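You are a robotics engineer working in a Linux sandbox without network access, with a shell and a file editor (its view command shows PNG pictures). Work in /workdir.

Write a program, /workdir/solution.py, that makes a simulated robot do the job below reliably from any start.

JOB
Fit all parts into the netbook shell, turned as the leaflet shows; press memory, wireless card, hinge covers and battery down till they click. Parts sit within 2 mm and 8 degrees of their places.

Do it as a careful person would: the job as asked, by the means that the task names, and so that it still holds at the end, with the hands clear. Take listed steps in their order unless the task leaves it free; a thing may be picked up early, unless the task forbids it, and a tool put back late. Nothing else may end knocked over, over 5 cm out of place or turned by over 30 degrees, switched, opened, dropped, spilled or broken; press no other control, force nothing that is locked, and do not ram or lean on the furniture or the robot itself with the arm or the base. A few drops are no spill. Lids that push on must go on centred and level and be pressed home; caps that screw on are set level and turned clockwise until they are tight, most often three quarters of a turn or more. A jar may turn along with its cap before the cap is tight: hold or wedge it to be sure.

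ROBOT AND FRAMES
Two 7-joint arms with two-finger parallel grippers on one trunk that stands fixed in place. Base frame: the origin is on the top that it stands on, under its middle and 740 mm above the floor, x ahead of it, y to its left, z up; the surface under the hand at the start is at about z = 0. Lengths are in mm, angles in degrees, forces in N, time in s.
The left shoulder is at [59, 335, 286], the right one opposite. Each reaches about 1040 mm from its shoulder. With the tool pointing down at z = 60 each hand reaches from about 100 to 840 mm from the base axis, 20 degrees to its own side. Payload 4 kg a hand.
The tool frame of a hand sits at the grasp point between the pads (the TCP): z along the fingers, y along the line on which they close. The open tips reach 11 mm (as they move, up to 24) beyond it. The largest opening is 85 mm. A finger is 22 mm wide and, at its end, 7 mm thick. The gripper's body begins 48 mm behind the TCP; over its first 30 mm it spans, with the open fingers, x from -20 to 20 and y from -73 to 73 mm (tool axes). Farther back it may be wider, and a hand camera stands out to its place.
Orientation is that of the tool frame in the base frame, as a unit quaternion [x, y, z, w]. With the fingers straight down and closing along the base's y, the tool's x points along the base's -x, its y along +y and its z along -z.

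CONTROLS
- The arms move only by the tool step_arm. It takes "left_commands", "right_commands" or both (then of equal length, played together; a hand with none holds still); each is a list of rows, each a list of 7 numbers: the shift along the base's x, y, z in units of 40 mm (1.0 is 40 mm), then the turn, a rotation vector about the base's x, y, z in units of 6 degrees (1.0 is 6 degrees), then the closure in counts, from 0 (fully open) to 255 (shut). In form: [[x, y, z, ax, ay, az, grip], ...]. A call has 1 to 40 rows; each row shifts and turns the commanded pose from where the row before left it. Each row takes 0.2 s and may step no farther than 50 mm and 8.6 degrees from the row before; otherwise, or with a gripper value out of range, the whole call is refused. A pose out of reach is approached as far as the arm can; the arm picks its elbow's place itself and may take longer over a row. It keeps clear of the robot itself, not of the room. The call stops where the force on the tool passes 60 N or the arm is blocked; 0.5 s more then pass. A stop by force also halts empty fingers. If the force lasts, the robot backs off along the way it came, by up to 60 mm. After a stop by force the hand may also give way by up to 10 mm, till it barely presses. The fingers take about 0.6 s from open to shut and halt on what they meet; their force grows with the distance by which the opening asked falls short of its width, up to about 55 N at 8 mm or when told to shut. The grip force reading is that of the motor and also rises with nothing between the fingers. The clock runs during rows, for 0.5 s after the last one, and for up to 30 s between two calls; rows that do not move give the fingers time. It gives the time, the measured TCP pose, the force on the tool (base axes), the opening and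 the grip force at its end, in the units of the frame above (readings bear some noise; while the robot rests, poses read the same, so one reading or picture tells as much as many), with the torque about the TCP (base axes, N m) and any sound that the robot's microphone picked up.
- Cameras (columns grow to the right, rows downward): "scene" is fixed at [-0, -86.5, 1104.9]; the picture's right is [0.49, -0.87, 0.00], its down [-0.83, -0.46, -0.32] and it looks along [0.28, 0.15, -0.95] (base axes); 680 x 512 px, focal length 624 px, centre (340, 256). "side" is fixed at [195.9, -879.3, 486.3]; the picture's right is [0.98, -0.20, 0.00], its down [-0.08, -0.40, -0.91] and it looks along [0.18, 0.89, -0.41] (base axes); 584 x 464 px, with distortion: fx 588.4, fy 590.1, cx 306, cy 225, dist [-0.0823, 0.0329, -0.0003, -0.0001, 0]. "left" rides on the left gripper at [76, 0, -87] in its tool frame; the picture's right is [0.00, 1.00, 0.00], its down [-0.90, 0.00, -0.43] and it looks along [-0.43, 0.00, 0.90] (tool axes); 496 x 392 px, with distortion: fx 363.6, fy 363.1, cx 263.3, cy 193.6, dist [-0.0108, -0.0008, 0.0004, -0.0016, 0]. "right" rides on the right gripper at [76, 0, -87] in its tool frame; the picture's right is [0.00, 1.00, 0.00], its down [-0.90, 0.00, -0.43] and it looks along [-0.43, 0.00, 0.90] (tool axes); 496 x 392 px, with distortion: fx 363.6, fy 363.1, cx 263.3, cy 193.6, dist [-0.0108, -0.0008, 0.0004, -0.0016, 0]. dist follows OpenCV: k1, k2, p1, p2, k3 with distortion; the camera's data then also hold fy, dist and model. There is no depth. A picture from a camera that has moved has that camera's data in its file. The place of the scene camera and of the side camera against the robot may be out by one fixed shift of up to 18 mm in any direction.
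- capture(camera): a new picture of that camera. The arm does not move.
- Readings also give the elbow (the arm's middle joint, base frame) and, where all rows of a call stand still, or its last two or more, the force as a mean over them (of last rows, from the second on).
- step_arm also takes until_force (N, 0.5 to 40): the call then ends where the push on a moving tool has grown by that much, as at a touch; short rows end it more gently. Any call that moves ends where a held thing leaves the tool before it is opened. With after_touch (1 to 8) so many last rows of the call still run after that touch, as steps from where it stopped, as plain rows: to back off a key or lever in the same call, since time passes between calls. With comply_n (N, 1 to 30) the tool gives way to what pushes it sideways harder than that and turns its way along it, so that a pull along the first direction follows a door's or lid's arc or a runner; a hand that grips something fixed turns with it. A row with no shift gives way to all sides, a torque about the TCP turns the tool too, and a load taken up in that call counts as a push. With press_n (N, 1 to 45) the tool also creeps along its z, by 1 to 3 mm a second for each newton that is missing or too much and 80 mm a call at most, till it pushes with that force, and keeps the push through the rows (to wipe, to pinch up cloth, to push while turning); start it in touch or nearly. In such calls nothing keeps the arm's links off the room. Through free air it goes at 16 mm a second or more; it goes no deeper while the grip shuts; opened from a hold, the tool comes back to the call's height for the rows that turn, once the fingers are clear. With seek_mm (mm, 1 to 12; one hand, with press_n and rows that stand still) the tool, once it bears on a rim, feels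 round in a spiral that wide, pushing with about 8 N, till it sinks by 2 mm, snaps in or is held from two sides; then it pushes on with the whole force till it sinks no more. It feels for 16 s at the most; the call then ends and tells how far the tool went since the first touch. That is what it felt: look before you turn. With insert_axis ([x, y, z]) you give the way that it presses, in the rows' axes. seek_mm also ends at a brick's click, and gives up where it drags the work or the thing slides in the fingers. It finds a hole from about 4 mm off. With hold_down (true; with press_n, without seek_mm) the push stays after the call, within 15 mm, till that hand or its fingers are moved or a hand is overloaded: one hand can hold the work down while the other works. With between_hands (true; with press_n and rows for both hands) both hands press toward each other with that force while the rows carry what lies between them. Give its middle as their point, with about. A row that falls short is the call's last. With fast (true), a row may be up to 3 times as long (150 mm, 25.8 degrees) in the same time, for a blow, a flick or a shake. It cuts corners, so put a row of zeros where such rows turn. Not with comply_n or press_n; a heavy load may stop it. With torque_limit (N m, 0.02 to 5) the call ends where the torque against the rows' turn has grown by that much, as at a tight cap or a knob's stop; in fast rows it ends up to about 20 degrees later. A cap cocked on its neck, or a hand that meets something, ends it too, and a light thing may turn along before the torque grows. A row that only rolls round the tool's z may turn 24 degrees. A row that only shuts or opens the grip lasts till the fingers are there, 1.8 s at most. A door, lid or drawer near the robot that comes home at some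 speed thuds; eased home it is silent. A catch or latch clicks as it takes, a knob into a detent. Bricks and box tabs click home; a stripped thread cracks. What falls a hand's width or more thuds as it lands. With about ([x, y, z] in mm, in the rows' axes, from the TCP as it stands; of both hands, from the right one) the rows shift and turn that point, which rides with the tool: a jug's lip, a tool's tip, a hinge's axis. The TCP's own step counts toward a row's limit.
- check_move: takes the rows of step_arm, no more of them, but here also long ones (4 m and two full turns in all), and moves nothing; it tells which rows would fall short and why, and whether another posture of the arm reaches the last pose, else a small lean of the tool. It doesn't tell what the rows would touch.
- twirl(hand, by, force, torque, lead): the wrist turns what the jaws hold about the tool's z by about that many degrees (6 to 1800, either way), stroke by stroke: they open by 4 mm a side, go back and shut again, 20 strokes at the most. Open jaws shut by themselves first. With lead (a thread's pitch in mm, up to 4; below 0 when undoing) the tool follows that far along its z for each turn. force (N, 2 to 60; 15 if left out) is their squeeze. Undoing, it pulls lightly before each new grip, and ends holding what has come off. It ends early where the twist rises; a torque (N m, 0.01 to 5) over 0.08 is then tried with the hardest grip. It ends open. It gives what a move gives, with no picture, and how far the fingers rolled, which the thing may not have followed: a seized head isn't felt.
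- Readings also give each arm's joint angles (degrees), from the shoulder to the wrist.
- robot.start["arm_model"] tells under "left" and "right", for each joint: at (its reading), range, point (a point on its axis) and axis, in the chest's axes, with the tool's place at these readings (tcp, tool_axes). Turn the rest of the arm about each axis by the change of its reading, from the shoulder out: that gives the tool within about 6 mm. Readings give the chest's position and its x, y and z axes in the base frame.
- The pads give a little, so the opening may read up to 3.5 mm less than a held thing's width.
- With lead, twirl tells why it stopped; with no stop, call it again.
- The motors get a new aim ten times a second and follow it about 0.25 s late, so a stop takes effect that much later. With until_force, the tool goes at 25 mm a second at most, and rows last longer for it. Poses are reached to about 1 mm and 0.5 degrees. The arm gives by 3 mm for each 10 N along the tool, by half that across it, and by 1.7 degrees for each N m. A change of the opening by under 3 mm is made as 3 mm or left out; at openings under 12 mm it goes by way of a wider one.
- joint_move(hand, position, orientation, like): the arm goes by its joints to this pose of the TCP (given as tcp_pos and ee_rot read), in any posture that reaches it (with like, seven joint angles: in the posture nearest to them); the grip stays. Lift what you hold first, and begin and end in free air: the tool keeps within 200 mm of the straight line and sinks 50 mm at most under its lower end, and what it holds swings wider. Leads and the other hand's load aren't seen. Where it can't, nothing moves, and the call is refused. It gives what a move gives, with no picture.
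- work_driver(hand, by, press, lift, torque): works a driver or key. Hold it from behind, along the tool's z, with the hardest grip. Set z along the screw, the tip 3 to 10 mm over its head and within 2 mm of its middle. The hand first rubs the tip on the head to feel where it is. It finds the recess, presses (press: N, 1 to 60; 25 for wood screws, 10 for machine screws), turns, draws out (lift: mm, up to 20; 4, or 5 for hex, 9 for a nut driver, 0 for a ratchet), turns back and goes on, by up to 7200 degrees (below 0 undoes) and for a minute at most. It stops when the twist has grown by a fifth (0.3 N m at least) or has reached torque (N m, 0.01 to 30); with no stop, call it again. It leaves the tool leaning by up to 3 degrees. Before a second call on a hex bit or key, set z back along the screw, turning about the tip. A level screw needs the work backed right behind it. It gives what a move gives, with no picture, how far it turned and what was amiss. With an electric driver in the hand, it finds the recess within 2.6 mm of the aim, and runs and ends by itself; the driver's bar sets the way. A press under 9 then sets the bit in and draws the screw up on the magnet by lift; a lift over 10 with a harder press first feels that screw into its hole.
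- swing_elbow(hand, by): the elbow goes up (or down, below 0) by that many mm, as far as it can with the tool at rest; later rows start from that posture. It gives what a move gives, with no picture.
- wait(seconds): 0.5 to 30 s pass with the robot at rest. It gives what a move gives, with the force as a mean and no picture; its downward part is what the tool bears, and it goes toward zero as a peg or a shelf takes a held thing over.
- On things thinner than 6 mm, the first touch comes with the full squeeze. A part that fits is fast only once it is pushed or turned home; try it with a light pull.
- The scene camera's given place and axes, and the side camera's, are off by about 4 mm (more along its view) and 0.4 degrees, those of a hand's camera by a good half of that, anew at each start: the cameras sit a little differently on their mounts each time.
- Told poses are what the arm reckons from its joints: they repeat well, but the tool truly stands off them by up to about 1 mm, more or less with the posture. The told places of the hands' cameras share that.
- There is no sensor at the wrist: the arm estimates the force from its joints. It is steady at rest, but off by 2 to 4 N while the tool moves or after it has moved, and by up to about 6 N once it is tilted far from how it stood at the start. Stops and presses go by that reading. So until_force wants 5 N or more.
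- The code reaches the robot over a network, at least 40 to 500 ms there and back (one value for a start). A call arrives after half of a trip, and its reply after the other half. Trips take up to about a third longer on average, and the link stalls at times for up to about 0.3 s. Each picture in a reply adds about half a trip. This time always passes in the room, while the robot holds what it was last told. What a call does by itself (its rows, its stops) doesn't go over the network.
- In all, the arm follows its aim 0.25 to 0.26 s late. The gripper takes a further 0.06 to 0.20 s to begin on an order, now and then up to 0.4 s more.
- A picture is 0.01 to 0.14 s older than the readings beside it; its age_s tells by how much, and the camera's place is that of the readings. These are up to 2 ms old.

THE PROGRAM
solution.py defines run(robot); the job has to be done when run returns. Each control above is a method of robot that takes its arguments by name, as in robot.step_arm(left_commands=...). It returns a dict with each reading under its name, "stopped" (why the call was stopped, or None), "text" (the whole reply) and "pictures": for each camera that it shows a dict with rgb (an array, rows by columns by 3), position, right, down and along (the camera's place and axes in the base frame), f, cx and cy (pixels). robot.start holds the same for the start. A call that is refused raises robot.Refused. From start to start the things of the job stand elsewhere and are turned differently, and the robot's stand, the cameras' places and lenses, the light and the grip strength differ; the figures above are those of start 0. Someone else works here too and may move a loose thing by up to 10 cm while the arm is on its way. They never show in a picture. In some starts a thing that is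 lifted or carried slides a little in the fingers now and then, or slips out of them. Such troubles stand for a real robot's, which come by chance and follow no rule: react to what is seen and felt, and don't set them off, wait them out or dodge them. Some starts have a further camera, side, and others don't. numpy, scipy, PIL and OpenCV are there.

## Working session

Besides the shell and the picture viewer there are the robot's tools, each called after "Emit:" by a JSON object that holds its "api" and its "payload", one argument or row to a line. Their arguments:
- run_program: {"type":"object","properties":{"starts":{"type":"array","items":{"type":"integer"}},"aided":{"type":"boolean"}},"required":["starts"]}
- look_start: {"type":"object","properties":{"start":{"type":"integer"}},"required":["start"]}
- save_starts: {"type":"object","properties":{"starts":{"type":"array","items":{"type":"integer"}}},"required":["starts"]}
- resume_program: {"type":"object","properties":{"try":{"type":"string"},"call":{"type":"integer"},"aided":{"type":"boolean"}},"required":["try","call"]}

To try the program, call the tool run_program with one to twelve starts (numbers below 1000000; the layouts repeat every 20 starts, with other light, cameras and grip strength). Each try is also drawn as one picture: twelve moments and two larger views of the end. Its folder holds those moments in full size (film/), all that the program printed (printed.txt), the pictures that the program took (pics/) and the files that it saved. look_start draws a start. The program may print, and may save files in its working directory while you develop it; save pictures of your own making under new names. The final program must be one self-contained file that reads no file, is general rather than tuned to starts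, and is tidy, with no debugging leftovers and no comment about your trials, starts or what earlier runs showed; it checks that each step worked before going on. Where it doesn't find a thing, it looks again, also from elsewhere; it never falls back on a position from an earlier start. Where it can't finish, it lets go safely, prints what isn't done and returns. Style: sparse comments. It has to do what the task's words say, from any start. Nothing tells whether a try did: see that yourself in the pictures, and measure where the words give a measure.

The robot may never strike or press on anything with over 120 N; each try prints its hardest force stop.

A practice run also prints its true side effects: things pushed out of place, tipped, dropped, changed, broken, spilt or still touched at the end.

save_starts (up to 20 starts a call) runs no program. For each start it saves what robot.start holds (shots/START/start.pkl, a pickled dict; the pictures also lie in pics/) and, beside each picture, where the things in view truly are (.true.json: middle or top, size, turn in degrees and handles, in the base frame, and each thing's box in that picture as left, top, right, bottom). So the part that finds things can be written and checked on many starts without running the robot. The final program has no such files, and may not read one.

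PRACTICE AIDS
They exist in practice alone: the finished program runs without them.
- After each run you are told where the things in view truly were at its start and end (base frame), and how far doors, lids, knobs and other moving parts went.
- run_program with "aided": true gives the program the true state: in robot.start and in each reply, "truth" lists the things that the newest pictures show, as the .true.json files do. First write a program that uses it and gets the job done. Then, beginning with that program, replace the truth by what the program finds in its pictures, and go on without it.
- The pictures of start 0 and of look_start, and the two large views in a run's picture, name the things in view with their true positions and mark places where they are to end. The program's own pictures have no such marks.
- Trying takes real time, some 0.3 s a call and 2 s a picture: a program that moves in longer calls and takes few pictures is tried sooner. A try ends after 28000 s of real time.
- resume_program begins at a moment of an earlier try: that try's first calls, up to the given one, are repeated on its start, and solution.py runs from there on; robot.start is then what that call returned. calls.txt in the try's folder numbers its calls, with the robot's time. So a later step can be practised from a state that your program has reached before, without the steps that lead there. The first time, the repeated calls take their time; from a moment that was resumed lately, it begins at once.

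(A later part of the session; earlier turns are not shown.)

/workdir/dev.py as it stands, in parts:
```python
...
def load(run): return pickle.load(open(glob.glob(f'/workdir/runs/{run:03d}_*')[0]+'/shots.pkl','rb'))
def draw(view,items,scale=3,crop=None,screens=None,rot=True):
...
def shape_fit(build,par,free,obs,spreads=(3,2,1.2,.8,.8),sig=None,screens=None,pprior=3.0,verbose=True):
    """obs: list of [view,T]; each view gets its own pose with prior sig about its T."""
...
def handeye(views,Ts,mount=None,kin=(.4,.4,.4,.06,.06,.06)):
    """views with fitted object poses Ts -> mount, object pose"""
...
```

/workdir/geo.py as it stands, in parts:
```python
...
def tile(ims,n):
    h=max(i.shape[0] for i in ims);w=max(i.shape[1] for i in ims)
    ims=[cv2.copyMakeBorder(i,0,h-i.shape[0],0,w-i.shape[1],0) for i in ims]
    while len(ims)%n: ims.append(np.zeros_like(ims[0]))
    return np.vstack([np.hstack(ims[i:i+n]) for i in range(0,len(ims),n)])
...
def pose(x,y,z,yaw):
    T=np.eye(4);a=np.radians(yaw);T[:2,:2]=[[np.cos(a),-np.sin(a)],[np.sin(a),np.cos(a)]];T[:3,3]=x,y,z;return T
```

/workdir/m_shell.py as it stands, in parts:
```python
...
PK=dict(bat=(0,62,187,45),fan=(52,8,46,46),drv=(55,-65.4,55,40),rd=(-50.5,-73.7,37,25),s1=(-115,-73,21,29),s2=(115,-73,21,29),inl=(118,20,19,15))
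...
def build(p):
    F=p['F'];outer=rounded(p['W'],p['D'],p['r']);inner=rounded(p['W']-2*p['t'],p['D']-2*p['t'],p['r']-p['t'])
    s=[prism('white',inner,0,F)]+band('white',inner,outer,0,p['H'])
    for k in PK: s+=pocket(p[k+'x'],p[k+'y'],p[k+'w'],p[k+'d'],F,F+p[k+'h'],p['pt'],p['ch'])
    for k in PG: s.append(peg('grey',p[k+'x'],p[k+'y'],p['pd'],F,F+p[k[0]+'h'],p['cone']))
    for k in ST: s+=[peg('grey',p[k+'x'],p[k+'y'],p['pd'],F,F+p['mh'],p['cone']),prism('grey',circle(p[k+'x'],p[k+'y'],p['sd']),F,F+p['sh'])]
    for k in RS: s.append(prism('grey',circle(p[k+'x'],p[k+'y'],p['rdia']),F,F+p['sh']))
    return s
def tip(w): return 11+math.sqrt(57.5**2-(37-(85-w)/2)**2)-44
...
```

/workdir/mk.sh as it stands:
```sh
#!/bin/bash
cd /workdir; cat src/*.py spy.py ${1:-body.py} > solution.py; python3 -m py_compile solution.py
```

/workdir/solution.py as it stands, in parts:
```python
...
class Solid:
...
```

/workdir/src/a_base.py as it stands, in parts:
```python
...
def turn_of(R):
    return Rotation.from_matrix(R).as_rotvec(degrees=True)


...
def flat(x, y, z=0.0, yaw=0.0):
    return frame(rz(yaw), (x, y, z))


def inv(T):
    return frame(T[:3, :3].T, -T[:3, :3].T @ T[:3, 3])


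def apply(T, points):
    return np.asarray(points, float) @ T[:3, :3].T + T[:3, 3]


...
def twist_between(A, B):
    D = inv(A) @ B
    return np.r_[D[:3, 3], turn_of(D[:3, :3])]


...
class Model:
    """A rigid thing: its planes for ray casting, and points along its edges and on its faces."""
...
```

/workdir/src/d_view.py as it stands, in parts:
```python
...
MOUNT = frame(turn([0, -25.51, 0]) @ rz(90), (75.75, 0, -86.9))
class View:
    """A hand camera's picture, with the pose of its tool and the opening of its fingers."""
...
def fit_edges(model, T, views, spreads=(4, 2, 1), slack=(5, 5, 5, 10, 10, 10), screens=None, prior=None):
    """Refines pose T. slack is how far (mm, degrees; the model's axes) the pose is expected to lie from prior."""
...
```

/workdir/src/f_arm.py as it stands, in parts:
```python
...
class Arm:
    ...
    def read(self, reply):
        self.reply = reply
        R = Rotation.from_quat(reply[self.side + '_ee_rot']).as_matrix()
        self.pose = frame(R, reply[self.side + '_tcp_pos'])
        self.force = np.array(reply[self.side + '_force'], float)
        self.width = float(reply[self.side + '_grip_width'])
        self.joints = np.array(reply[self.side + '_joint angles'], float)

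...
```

Emit:
{"api": "run_program", "payload": {
  "starts": [0,1],
  "aided": true
}}

```text
start 0: the program ran to its end; ended at 133 s after 65 calls; force stops 0; side effects: none; picture: runs/005_start0/film.png
truly, at the start (base frame, mm): green main board middle [451.0, 347.0, 16.0], turned -20.0 degrees; coin cell middle [196.0, 315.0, 18.0], turned -90.0 degrees; copper heat sink middle [415.0, 186.0, 14.0], turned 170.0 degrees; flat fan middle [327.0, 321.0, 14.0], turned -101.0 degrees; port board middle [409.0, -254.0, 19.0], turned -136.0 degrees; flash drive middle [436.0, -205.0, 13.0], turned -94.0 degrees; card reader middle [351.0, -198.0, 14.0], turned -110.0 degrees; charging inlet middle [339.0, -298.0, 16.0], turned -108.0 degrees; netbook speaker middle [126.0, 272.0, 8.0], turned -176.0 degrees; drive buffer middle [462.0, -327.0, 15.0], turned 0.0 degrees; lid hinge middle [483.0, 7.0, 14.0], turned 2.0 degrees; netbook speaker middle [44.0, 83.0, 8.0], turned -50.0 degrees; drive buffer middle [492.0, -363.0, 7.0], turned -107.0 degrees; lid hinge middle [274.0, -279.0, 17.0], turned 80.0 degrees; blue memory module middle [256.0, 290.0, 17.0], turned -90.0 degrees; wireless card middle [259.0, 200.0, 17.0], turned -84.0 degrees
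truly, at the end (base frame, mm): green main board middle [451.0, 347.0, 16.0], turned -20.0 degrees; coin cell middle [196.0, 315.0, 18.0], turned -90.0 degrees; copper heat sink middle [415.0, 186.0, 14.0], turned 170.0 degrees; flat fan middle [327.0, 321.0, 14.0], turned -101.0 degrees; port board middle [409.0, -254.0, 19.0], turned -136.0 degrees; flash drive middle [436.0, -205.0, 13.0], turned -94.0 degrees; card reader middle [351.0, -198.0, 14.0], turned -110.0 degrees; charging inlet middle [339.0, -298.0, 16.0], turned -108.0 degrees; netbook speaker middle [126.0, 272.0, 8.0], turned -176.0 degrees; drive buffer middle [462.0, -327.0, 15.0], turned 0.0 degrees; lid hinge middle [483.0, 7.0, 14.0], turned 2.0 degrees; netbook speaker middle [44.0, 83.0, 8.0], turned -50.0 degrees; drive buffer middle [492.0, -363.0, 7.0], turned -107.0 degrees; lid hinge middle [274.0, -279.0, 17.0], turned 80.0 degrees; blue memory module middle [256.0, 290.0, 17.0], turned -90.0 degrees; wireless card middle [259.0, 200.0, 17.0], turned -84.0 degrees

start 1: the program ran to its end; ended at 107 s after 66 calls; force stops 0; side effects: none; picture: runs/005_start1/film.png
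truly, at the start (base frame, mm): green main board middle [396.0, 45.0, 20.0], turned -154.0 degrees; coin cell middle [199.0, -134.0, 18.0], turned -45.0 degrees; copper heat sink middle [478.0, -41.0, 14.0], turned -89.0 degrees; flat fan middle [275.0, -21.0, 14.0], turned 134.0 degrees; port board middle [749.0, -491.0, 14.0], turned -60.0 degrees; flash drive middle [736.0, -332.0, 13.0], turned -49.0 degrees; card reader middle [696.0, -366.0, 14.0], turned -18.0 degrees; charging inlet middle [840.0, -361.0, 8.0], turned 176.0 degrees; netbook speaker middle [234.0, -417.0, 8.0], turned -62.0 degrees; drive buffer middle [810.0, -450.0, 15.0], turned -160.0 degrees; lid hinge middle [624.0, -397.0, 17.0], turned 8.0 degrees; netbook speaker middle [328.0, -374.0, 8.0], turned 92.0 degrees; drive buffer middle [690.0, -416.0, 15.0], turned 77.0 degrees; lid hinge middle [639.0, -474.0, 17.0], turned -45.0 degrees; blue memory module middle [259.0, -109.0, 17.0], turned -45.0 degrees; wireless card middle [325.0, -170.0, 17.0], turned -39.0 degrees
truly, at the end (base frame, mm): green main board middle [396.0, 45.0, 20.0], turned -154.0 degrees; coin cell middle [199.0, -134.0, 18.0], turned -45.0 degrees; copper heat sink middle [478.0, -41.0, 14.0], turned -89.0 degrees; flat fan middle [275.0, -21.0, 14.0], turned 134.0 degrees; port board middle [749.0, -491.0, 14.0], turned -60.0 degrees; flash drive middle [736.0, -332.0, 13.0], turned -49.0 degrees; card reader middle [696.0, -366.0, 14.0], turned -18.0 degrees; charging inlet middle [840.0, -361.0, 8.0], turned 176.0 degrees; netbook speaker middle [234.0, -417.0, 8.0], turned -62.0 degrees; drive buffer middle [810.0, -450.0, 15.0], turned -160.0 degrees; lid hinge middle [624.0, -397.0, 17.0], turned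 8.0 degrees; netbook speaker middle [328.0, -374.0, 8.0], turned 92.0 degrees; drive buffer middle [690.0, -416.0, 15.0], turned 77.0 degrees; lid hinge middle [639.0, -474.0, 17.0], turned -45.0 degrees; blue memory module middle [259.0, -109.0, 17.0], turned -45.0 degrees; wireless card middle [325.0, -170.0, 17.0], turned -39.0 degrees
```

```bash
cd /workdir; ls runs; grep -v pic runs/006*/log.txt | cut -c1-260
```

```text
002_start0
003_start0
004_start18
005_start0
005_start1grep: runs/006*/log.txt: No such file or directory
```

```bash
cd /workdir; sed -i "s|^def load(run).*|def load(run,start='*'): return pickle.load(open(glob.glob(f'/workdir/runs/{run:03d}_start{start}')[0]+'/shots.pkl','rb'))|" dev.py; grep -v pic runs/005_start1/log.txt | cut -c1-330 | head -42; python3 -c "
from dev import *
S=load(5,0)
cv2.imwrite('v/a.png',tile([cv2.resize(cv2.rotate(s['rgb'][:,:,::-1],cv2.ROTATE_180),None,fx=.62,fy=.62,interpolation=cv2.INTER_AREA) for s in S],6))"
```

```text
  #1 t2 step l 9 g0 [360.2, 134.9, 408.6] F [-0.1, 0.8, -0.5] w 85.2 0.1 q [19, 21, -4, 67, -13, 113, 144]  
  err [ 0.82 -0.7   0.52 -0.26  0.04  0.02]
  #3 t12 step r 40 g0 [362.0, -370.8, 400.7] F [-1.1, -0.7, -0.5] w 85.2 0.1 q [-19, 9, 6, 84, -17, 104, 134]  
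  #4 t14 step r 6 g0 [355.2, -349.2, 410.1] F [-0.4, 0.1, 2.1] w 85.2 0.0 q [-16, 13, -1, 78, -11, 112, 153]  
  err [-0.49  2.   -1.16 -0.09 -0.06  0.09]
  #6 t17 step r 10 g0 [281.1, -559.0, 341.5] F [-0.6, -1.4, -1.1] w 85.2 0.1 q [-32, 1, 15, 99, 0, 80, 136]  
  #7 t21 step l 18 g0 [376.3, 52.5, 309.8] F [0.9, 1.3, -1.3] w 85.2 0.0 q [34, 0, -5, 112, -4, 43, 8]  
  err [-0.23  0.27 -1.5  -0.09  0.09 -0.02]
  #9 t25 step l 14 g0 [221.7, -146.2, 309.1] F [-0.8, 2.3, -0.8] w 85.2 0.0 q [44, 23, -19, 84, -19, 68, 81]  
  err [ 1.36  0.93  0.18 -0.1   0.14 -0.07]
  #11 t29 step l 14 g0 [340.8, -309.2, 309.7] F [-0.4, 1.2, -2.0] w 85.2 0.1 q [79, 39, 17, 56, -2, 62, -22]  
  err [ 0.11  1.53 -1.15  0.01 -0.16 -0.22]
  #13 t32 step l 9 g0 [538.7, -111.0, 309.2] F [1.4, -0.7, -2.0] w 85.2 0.0 q [49, 30, 12, 72, -10, 54, 10]  
  err [-0.5   1.48 -0.68 -0.01 -0.19 -0.17]
  #15 t36 step l 21 g0 [513.6, -168.6, 319.1] F [0.1, 0.4, -1.2] w 85.2 0.1 q [42, 62, -3, 3, -10, 111, 71]  ['left hand out of reach, approached as far as the arm can: row 12 (row 12: joint 4 at its end (1 is at the shoulder); short by 5.0 mm and 6.0 degrees)']
  #16 t39 step l 13 g0 [488.9, -219.5, 63.5] F [2.1, 0.6, 0.3] w 85.2 0.1 q [51, 68, -4, 34, 4, 77, 134]  
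  err [ 0.86  0.63 -0.65 -0.09  0.04 -0.1 ]
  #18 t43 step l 14 g0 [494.2, -225.4, 63.5] F [0.1, -0.2, -0.8] w 85.2 0.1 q [54, 70, 8, 31, -7, 80, 47]  
  err [-0.44  0.11 -0.77  0.09  0.02 -0.02]
  #20 t45 step l 5 g60 [494.4, -225.4, 63.5] F [0.0, 0.4, -1.4] w 65.3 0.1 q [53, 70, 7, 29, -7, 81, 48]  
  #22 t48 step l 5 g120 [494.4, -225.3, 63.4] F [-0.1, 0.4, -1.4] w 45.1 0.0 q [53, 70, 7, 29, -7, 81, 48]  
  #24 t50 step l 5 g180 [494.4, -225.3, 63.4] F [-0.1, 0.5, -1.4] w 25.2 0.2 q [53, 70, 7, 29, -7, 81, 48]  
  #26 t53 step l 5 g220 [494.4, -225.3, 63.4] F [0.0, 0.5, -1.4] w 11.3 0.1 q [53, 70, 7, 29, -7, 81, 48]  
  #28 t55 step l 5 g0 [494.4, -225.4, 63.3] F [-0.1, 0.5, -1.4] w 85.2 0.0 q [53, 70, 7, 29, -7, 81, 48]  
  #30 t59 step l 14 g0 [500.3, -220.7, 63.3] F [-0.4, 1.2, -0.2] w 85.2 0.0 q [56, 70, 21, 31, -20, 81, -38]  
  err [ 0.37 -0.77 -0.76 -0.17 -0.27 -0.13]
  #32 t63 step l 14 g0 [495.1, -214.4, 63.6] F [1.1, 0.1, -1.4] w 85.2 0.0 q [60, 70, 34, 36, -32, 80, -123]  
  err [ 1.13 -0.31 -0.62  0.17 -0.09  0.01]
  #34 t65 step l 5 g0 [494.8, -216.4, 108.0] F [-0.4, 2.0, -0.6] w 85.2 0.1 q [54, 78, 38, 2, -32, 104, -135]  ['left hand out of reach, approached as far as the arm can: row 2 (row 2: joint 4 at its end (1 is at the shoulder); short by 19.0 mm and 3.0 degrees)']
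  err [-8.38 -0.44 49.2   0.06 -8.26 -0.03]
  #36 t68 step l 27 g0 [493.7, -215.1, 127.2] F [0.8, 1.4, -3.7] w 85.2 0.1 q [54, 77, 41, 2, -36, 106, -135]  ['left hand out of reach, approached as far as the arm can: row 1 (row 1: joint 4 at its end (1 is at the shoulder); short by 20.0 mm and 0.0 degrees)']
  #37 t73 step r 23 g0 [787.2, -357.1, 309.8] F [-0.3, -2.9, -1.5] w 85.2 0.0 q [14, 51, 32, 34, -8, 79, -42]  
  err [ 0.28 -1.46 -0.8   0.   -0.08 -0.1 ]
  #39 t76 step r 9 g0 [589.7, -555.4, 310.6] F [-0.6, -2.3, -0.9] w 85.2 0.0 q [6, 23, 35, 86, -5, 51, -19]  
  err [ 0.5  -1.34 -0.81  0.   -0.09 -0.13]
  #41 t80 step r 14 g0 [425.9, -436.6, 310.2] F [-0.8, -1.3, -0.9] w 85.2 0.2 q [-22, 6, 17, 106, -29, 68, 94]  
  err [ 1.43 -0.31 -0.42 -0.14  0.01  0.11]
  #43 t83 step r 9 g0 [533.6, -329.7, 309.9] F [-0.5, -1.7, -0.9] w 85.2 0.0 q [-7, 13, 9, 97, -28, 60, 72]  ['right hand out of reach, approached as far as the arm can: row 4 (row 4: the arm would meet the other arm; short by 7.0 mm and 0.0 degrees)']
  err [-114.6     0.28  -55.53   -0.14    0.02    0.14]
  #45 t85 step r 16 g0 [543.3, -312.1, 317.9] F [-0.1, 0.3, 0.0] w 85.2 0.1 q [-6, 23, 3, 77, -17, 80, 93]  ['right hand out of reach, approached as far as the arm can: row 7 (row 7: the arm would meet the other arm; short by 3.0 mm and 6.0 degrees)']
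  #46 t87 step r 12 g0 [543.6, -311.4, 318.1] F [-0.1, 0.3, 0.2] w 85.2 0.1 q [-6, 23, 3, 77, -17, 80, 93]  ['right hand out of reach, approached as far as the arm can: row 1 (row 1: the arm would meet the other arm; short by 26.0 mm and 6.0 degrees)']
  err [ -11.46  -29.36 -254.69   -7.98   14.57   59.12]
```

View /workdir/v/a.png

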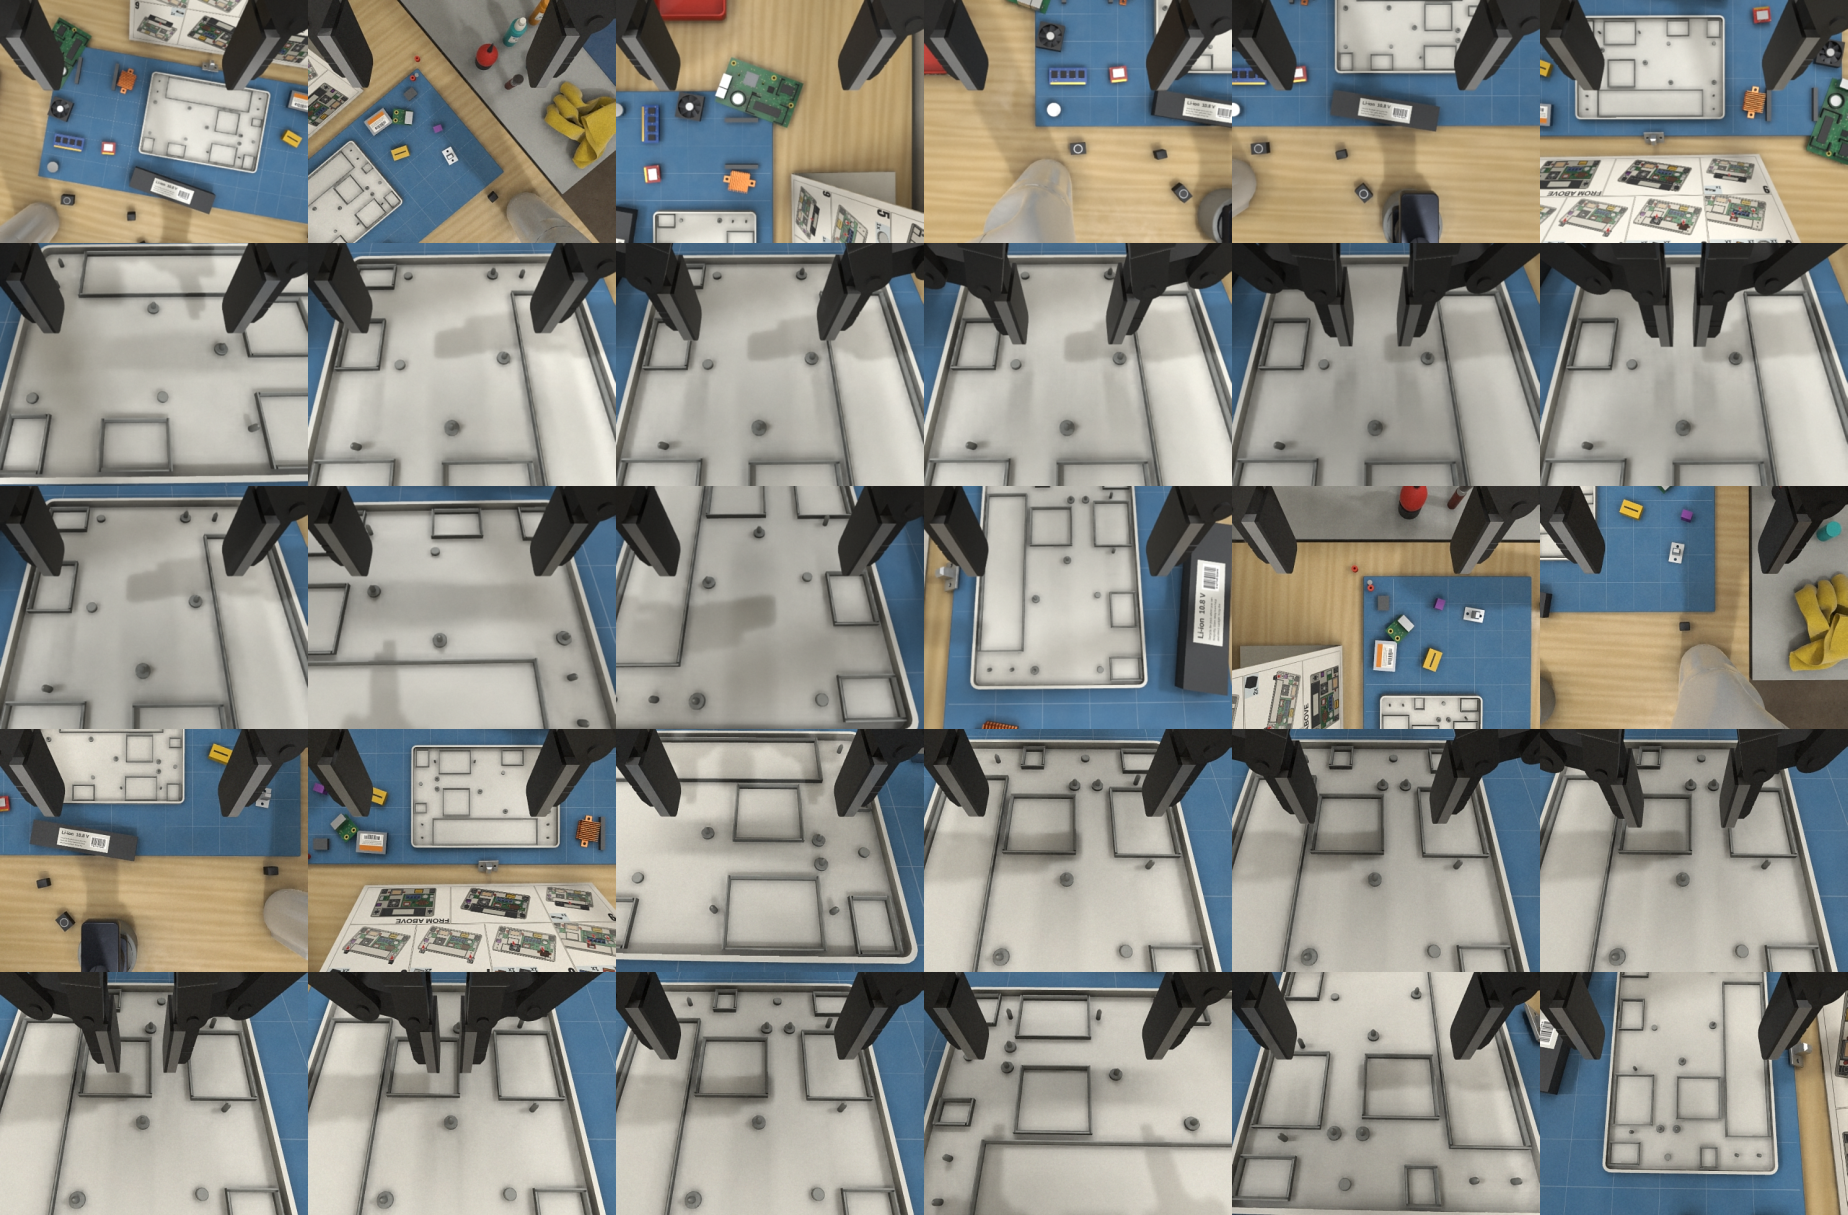

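```bash
cd /workdir; cat > m2.py <<'E'
from m_shell import *
par=pickle.load(open('par_shell.pkl','rb'));par.update(W=266,D=184,H=14,F=2.5,r=9)
for k in par:
    if k.endswith('y'):par[k]+=.8
for k in PK: par[k+'h']=4
par['ch']=2.2
sets=[]
for run,st,h,T in((3,0,'left',flat(353,0,8,-90)),(5,0,'left',flat(353,0,8,-90)),(5,0,'right',flat(353,0,8,-90)),(5,1,'left',flat(199,-134,8,-45)@flat(315,157))):
    sets.append([[s for s in load(run,st) if s['tag']=='shell' and s['hand']==h],T,MOUNT])
sets[1][0]+=sets.pop(0)[0]
m=Model(build(par))
for s in sets:
    V=[View(p) for p in s[0]];s.append([fit_edges(m,s[1],[v],(6,4,2,1),(3,3,2,.3,.3,.5),scr).pose for v in V])
for it in range(4):
    obs=[]
    for s in sets:
        X,O,res=handeye([View(p,s[2]) for p in s[0]],s[3]);s[1:3]=O,X
        if it==3:print(twist_between(MOUNT,X),O[:3,3],turn_of(O[:3,:3]),res.std(0))
        obs+=[[View(p,X),O] for p in s[0]]
    par,Ts=shape_fit(build,par,list(par),obs,screens=scr,verbose=it==3,spreads=(3,2,1,.8) if it<2 else (1.5,1,.8),sig=[.5,.5,.5,.08,.08,.08])
    k=0
    for s in sets: s[3]=Ts[k:k+len(s[0])];k+=len(s[0])
pickle.dump(par,open('par_shell2.pkl','wb'));pickle.dump([s[2] for s in sets],open('mounts.pkl','wb'))
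m=Model(build(par));cv2.imwrite('v/a.png',tile([draw(obs[i][0],[(m,Ts[i])],2,screens=scr) for i in(16,20)],2))
E
python3 m2.py; python3 -c "
from dev import *
import re
for run,st in((5,0),(5,1)):
  S=load(run,st);L=open(glob.glob(f'runs/{run:03d}_start{st}')[0]+'/log.txt').read().split('\n')
  for s in S:
    if s['tag']=='finger':
      l=[l for l in L if l.startswith('  #%d '%(s['n']-1))][0];p=np.array(eval(re.search(r'\[.*?\]',l).group(0)));v=View(s);print(apply(inv(v.tool),p).round(2),end=' ')
"
```

```text
[-0.29  1.98  2.3   0.17 -0.07  0.05] [353.05  -0.01   7.29] [ -0.01  -0.07 -90.04] [0.14 0.21 0.27 0.03 0.03 0.03]
[-1.25 -0.41 -2.01 -0.06 -0.01  0.06] [352.99  -0.57   7.94] [  0.08   0.06 -90.2 ] [0.12 0.1  0.19 0.02 0.01 0.01]
[-0.33 -0.63 -2.66 -0.12  0.09 -0.07] [ 532.16 -245.      6.26] [ -0.05   0.08 -44.67] [0.15 0.08 0.17 0.04 0.03 0.01]
rms 0.24 W=266.97(0.17) D=184.74(0.12) r=9.14(0.09) t=3.20(0.01) H=10.00(0.09) F=3.03(0.09) pt=2.00(0.01) ch=1.09(0.02) pd=3.68(0.03) cone=2.35(0.10) sd=8.99(0.03) sh=2.44(0.05) rdia=7.10(0.04) bh=9.85(0.10) hh=7.88(0.08) mh=8.92(0.06) batx=0.04(0.02) baty=63.12(0.04) batw=187.17(0.12) batd=44.83(0.04) bath=3.66(0.03) fanx=52.16(0.04) fany=8.98(0.02) fanw=45.85(0.04) fand=45.72(0.04) fanh=3.46(0.03) drvx=55.15(0.04) drvy=-64.14(0.04) drvw=54.82(0.05) drvd=39.64(0.04) drvh=3.31(0.03) rdx=-50.16(0.04) rdy=-72.21(0.05) rdw=36.60(0.04) rdd=24.62(0.03) rdh=3.11(0.04) s1x=-114.05(0.07) s1y=-71.19(0.05) s1w=20.25(0.04) s1d=28.76(0.05) s1h=3.47(0.05) s2x=114.23(0.08) s2y=-71.25(0.05) s2w=20.61(0.05) s2d=28.79(0.05) s2h=3.39(0.06) inlx=117.26(0.08) inly=20.00(0.04) inlw=18.75(0.07) inld=14.76(0.06) inlh=3.62(0.07) b1x=19.02(0.04) b1y=-64.21(0.05) b2x=91.22(0.08) b2y=-64.20(0.06) h1x=-114.30(0.09) h1y=74.16(0.08) h2x=-114.29(0.08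) h2y=50.10(0.06) h3x=114.32(0.09) h3y=74.18(0.09) h4x=114.34(0.09) h4y=50.10(0.07) p1x=87.24(0.07) p1y=-15.05(0.04) p2x=87.24(0.07) p2y=-33.10(0.05) m1x=-37.10(0.04) m1y=26.07(0.04) m2x=9.02(0.03) m2y=-10.03(0.03) m3x=-115.30(0.08) m3y=26.06(0.05) r1x=117.38(0.09) r1y=-24.03(0.06) r2x=-115.36(0.08) r2y=-44.13(0.06) r3x=-33.13(0.04) r3y=-44.11(0.04)
[ 0.59 -0.1  -0.02] [ 0.59 -0.1   0.08] [ 0.59 -0.1  -0.02] [ 0.59 -0.1  -0.02] [ 0.59 -0.09  0.08] [ 0.6  -0.18 -0.32] [ 0.6  -0.18 -0.33] [ 0.6  -0.17 -0.33] [ 0.61 -0.18 -0.32] [ 0.6  -0.19 -0.33] [-0.25 -0.93  0.22] [-0.34 -0.92  0.22] [-0.34 -0.91  0.12] [-0.34 -0.92  0.22] [-0.24 -0.82  0.21] [ 0.01 -0.39 -0.25] [ 0.01 -0.38 -0.25] [-0.02 -0.39 -0.15] [-0.01 -0.49 -0.25] [-0.02 -0.4  -0.16] 
```

View /workdir/v/a.png

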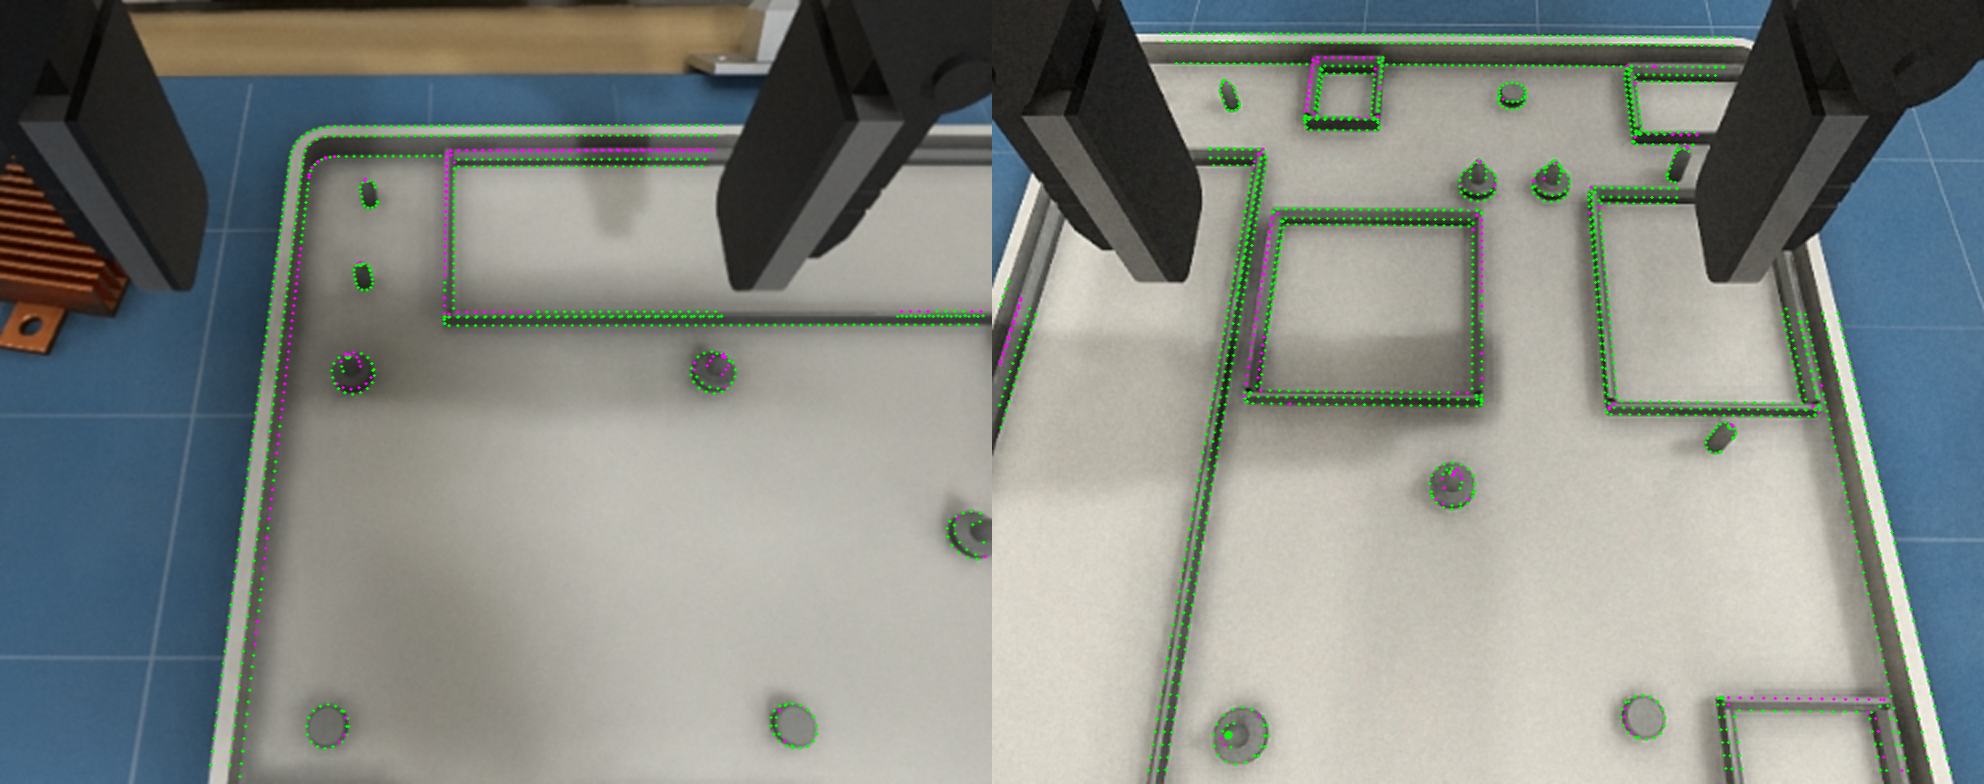

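```bash
cd /workdir
cat > m3.py <<'E'
from m_shell import *
mounts=pickle.load(open('mounts.pkl','rb'))
def finger(p,w):
    out=[];t=tip(w)+p['dz'];h=p['h'];r=p['r']
    a=np.radians(np.linspace(0,90,5))
    prof=np.vstack([[[h,t-p['L']]],np.c_[h-r+r*np.cos(a),t-r+r*np.sin(a)],np.c_[-h+r-r*np.sin(a),t-r+r*np.cos(a)],[[-h,t-p['L']]]])
    for s in(-1,1):
        ex=lambda y0,y1,pr:np.vstack([np.c_[pr[:,0],np.full(len(pr),s*(w/2+y)),pr[:,1]] for y in(y0,y1)])
        out+=[Solid(ex(p['g'],p['a'],prof),'black'),Solid(ex(p['a'],p['t'],prof),'grey')]
    return out
par=dict(dz=0,h=11,r=3,L=37.5,g=0,a=1.3,t=7.3)
ims=[]
for X,(run,st,h) in zip(mounts,((5,0,'left'),(5,0,'right'),(5,1,'left'))):
    for s in [s for s in load(run,st) if s['tag']=='finger' and s['hand']==h]:
        v=View(s,X);w=s['width'];m=Model(finger(par,w),1.5)
        f=fit_edges(m,v.tool,[v],(5,3,1.5,1),(3,3,3,.1,.1,.1))
        print(w,twist_between(v.tool,f.pose),round(f.score,2))
        if w>80 or 20<w<30:
            p2,Ts=shape_fit(lambda p:finger(p,w),par,['h','r','L','a','t'],[[v,f.pose]],sig=[1,1,1,.1,.1,.1],spreads=(2,1,.8));print('   ',twist_between(v.tool,Ts[0]))
            if h=='right':ims.append(draw(v,[(Model(finger(p2,w),1.5),Ts[0])],4)[:640])
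cv2.imwrite('v/a.png',np.vstack(ims))
E
python3 m3.py
```

```text
65.3 [ 0.4   0.    0.05  0.   -0.    0.01] 0.53
45.1 [ 0.84  0.   -0.52  0.01 -0.    0.01] 0.56
25.3 [ 0.97 -0.   -0.74  0.01  0.    0.01] 0.54
rms 0.13 h=10.90(0.10) r=4.58(0.79) L=37.00(0.51) a=1.49(0.04) t=6.55(0.07)
    [ 0.39 -0.   -0.46  0.02 -0.01  0.04]
11.2 [ 2.29 -0.   -2.23  0.   -0.    0.  ] 0.43
85.1 [ 0.46  0.   -0.01 -0.   -0.    0.02] 0.5
rms 0.11 h=10.92(0.07) r=4.95(0.36) L=37.30(0.18) a=1.52(0.08) t=6.58(0.10)
    [ 0.26  0.01  0.07  0.02 -0.01  0.06]
65.3 [ 0.82  0.14 -0.67  0.   -0.    0.01] 0.5
45.1 [ 1.24  0.14 -1.23  0.01  0.    0.01] 0.53
25.3 [ 1.29  0.13 -1.4   0.01  0.    0.01] 0.5
rms 0.14 h=10.97(0.11) r=4.25(0.92) L=36.91(0.62) a=1.55(0.05) t=6.60(0.07)
    [ 0.4   0.15 -0.9   0.03  0.    0.08]
11.2 [ 2.67  0.13 -2.96  0.01  0.   -0.  ] 0.47
85.1 [ 0.94  0.12 -0.86 -0.01 -0.    0.02] 0.51
rms 0.10 h=10.94(0.07) r=4.83(0.35) L=37.32(0.18) a=1.56(0.07) t=6.57(0.09)
    [ 0.66  0.15 -0.72 -0.01 -0.01  0.12]
65.3 [ 0.57 -0.06  1.13  0.    0.   -0.02] 0.44
45.1 [ 1.07 -0.08  0.5  -0.    0.   -0.02] 0.44
25.2 [ 1.45 -0.11  0.23  0.    0.   -0.02] 0.45
rms 0.18 h=10.77(0.11) r=5.05(1.03) L=36.79(0.68) a=1.38(0.05) t=6.48(0.08)
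    [ 1.27 -0.11 -0.2   0.01 -0.   -0.11]
11.3 [ 0.89 -0.11 -1.1   0.   -0.   -0.  ] 0.32
85.2 [ 0.52 -0.02  1.21  0.02  0.   -0.03] 0.46
rms 0.17 h=10.92(0.09) r=4.58(0.42) L=37.18(0.20) a=1.41(0.09) t=6.56(0.12)
    [ 0.44 -0.05  1.07  0.05 -0.   -0.13]
```

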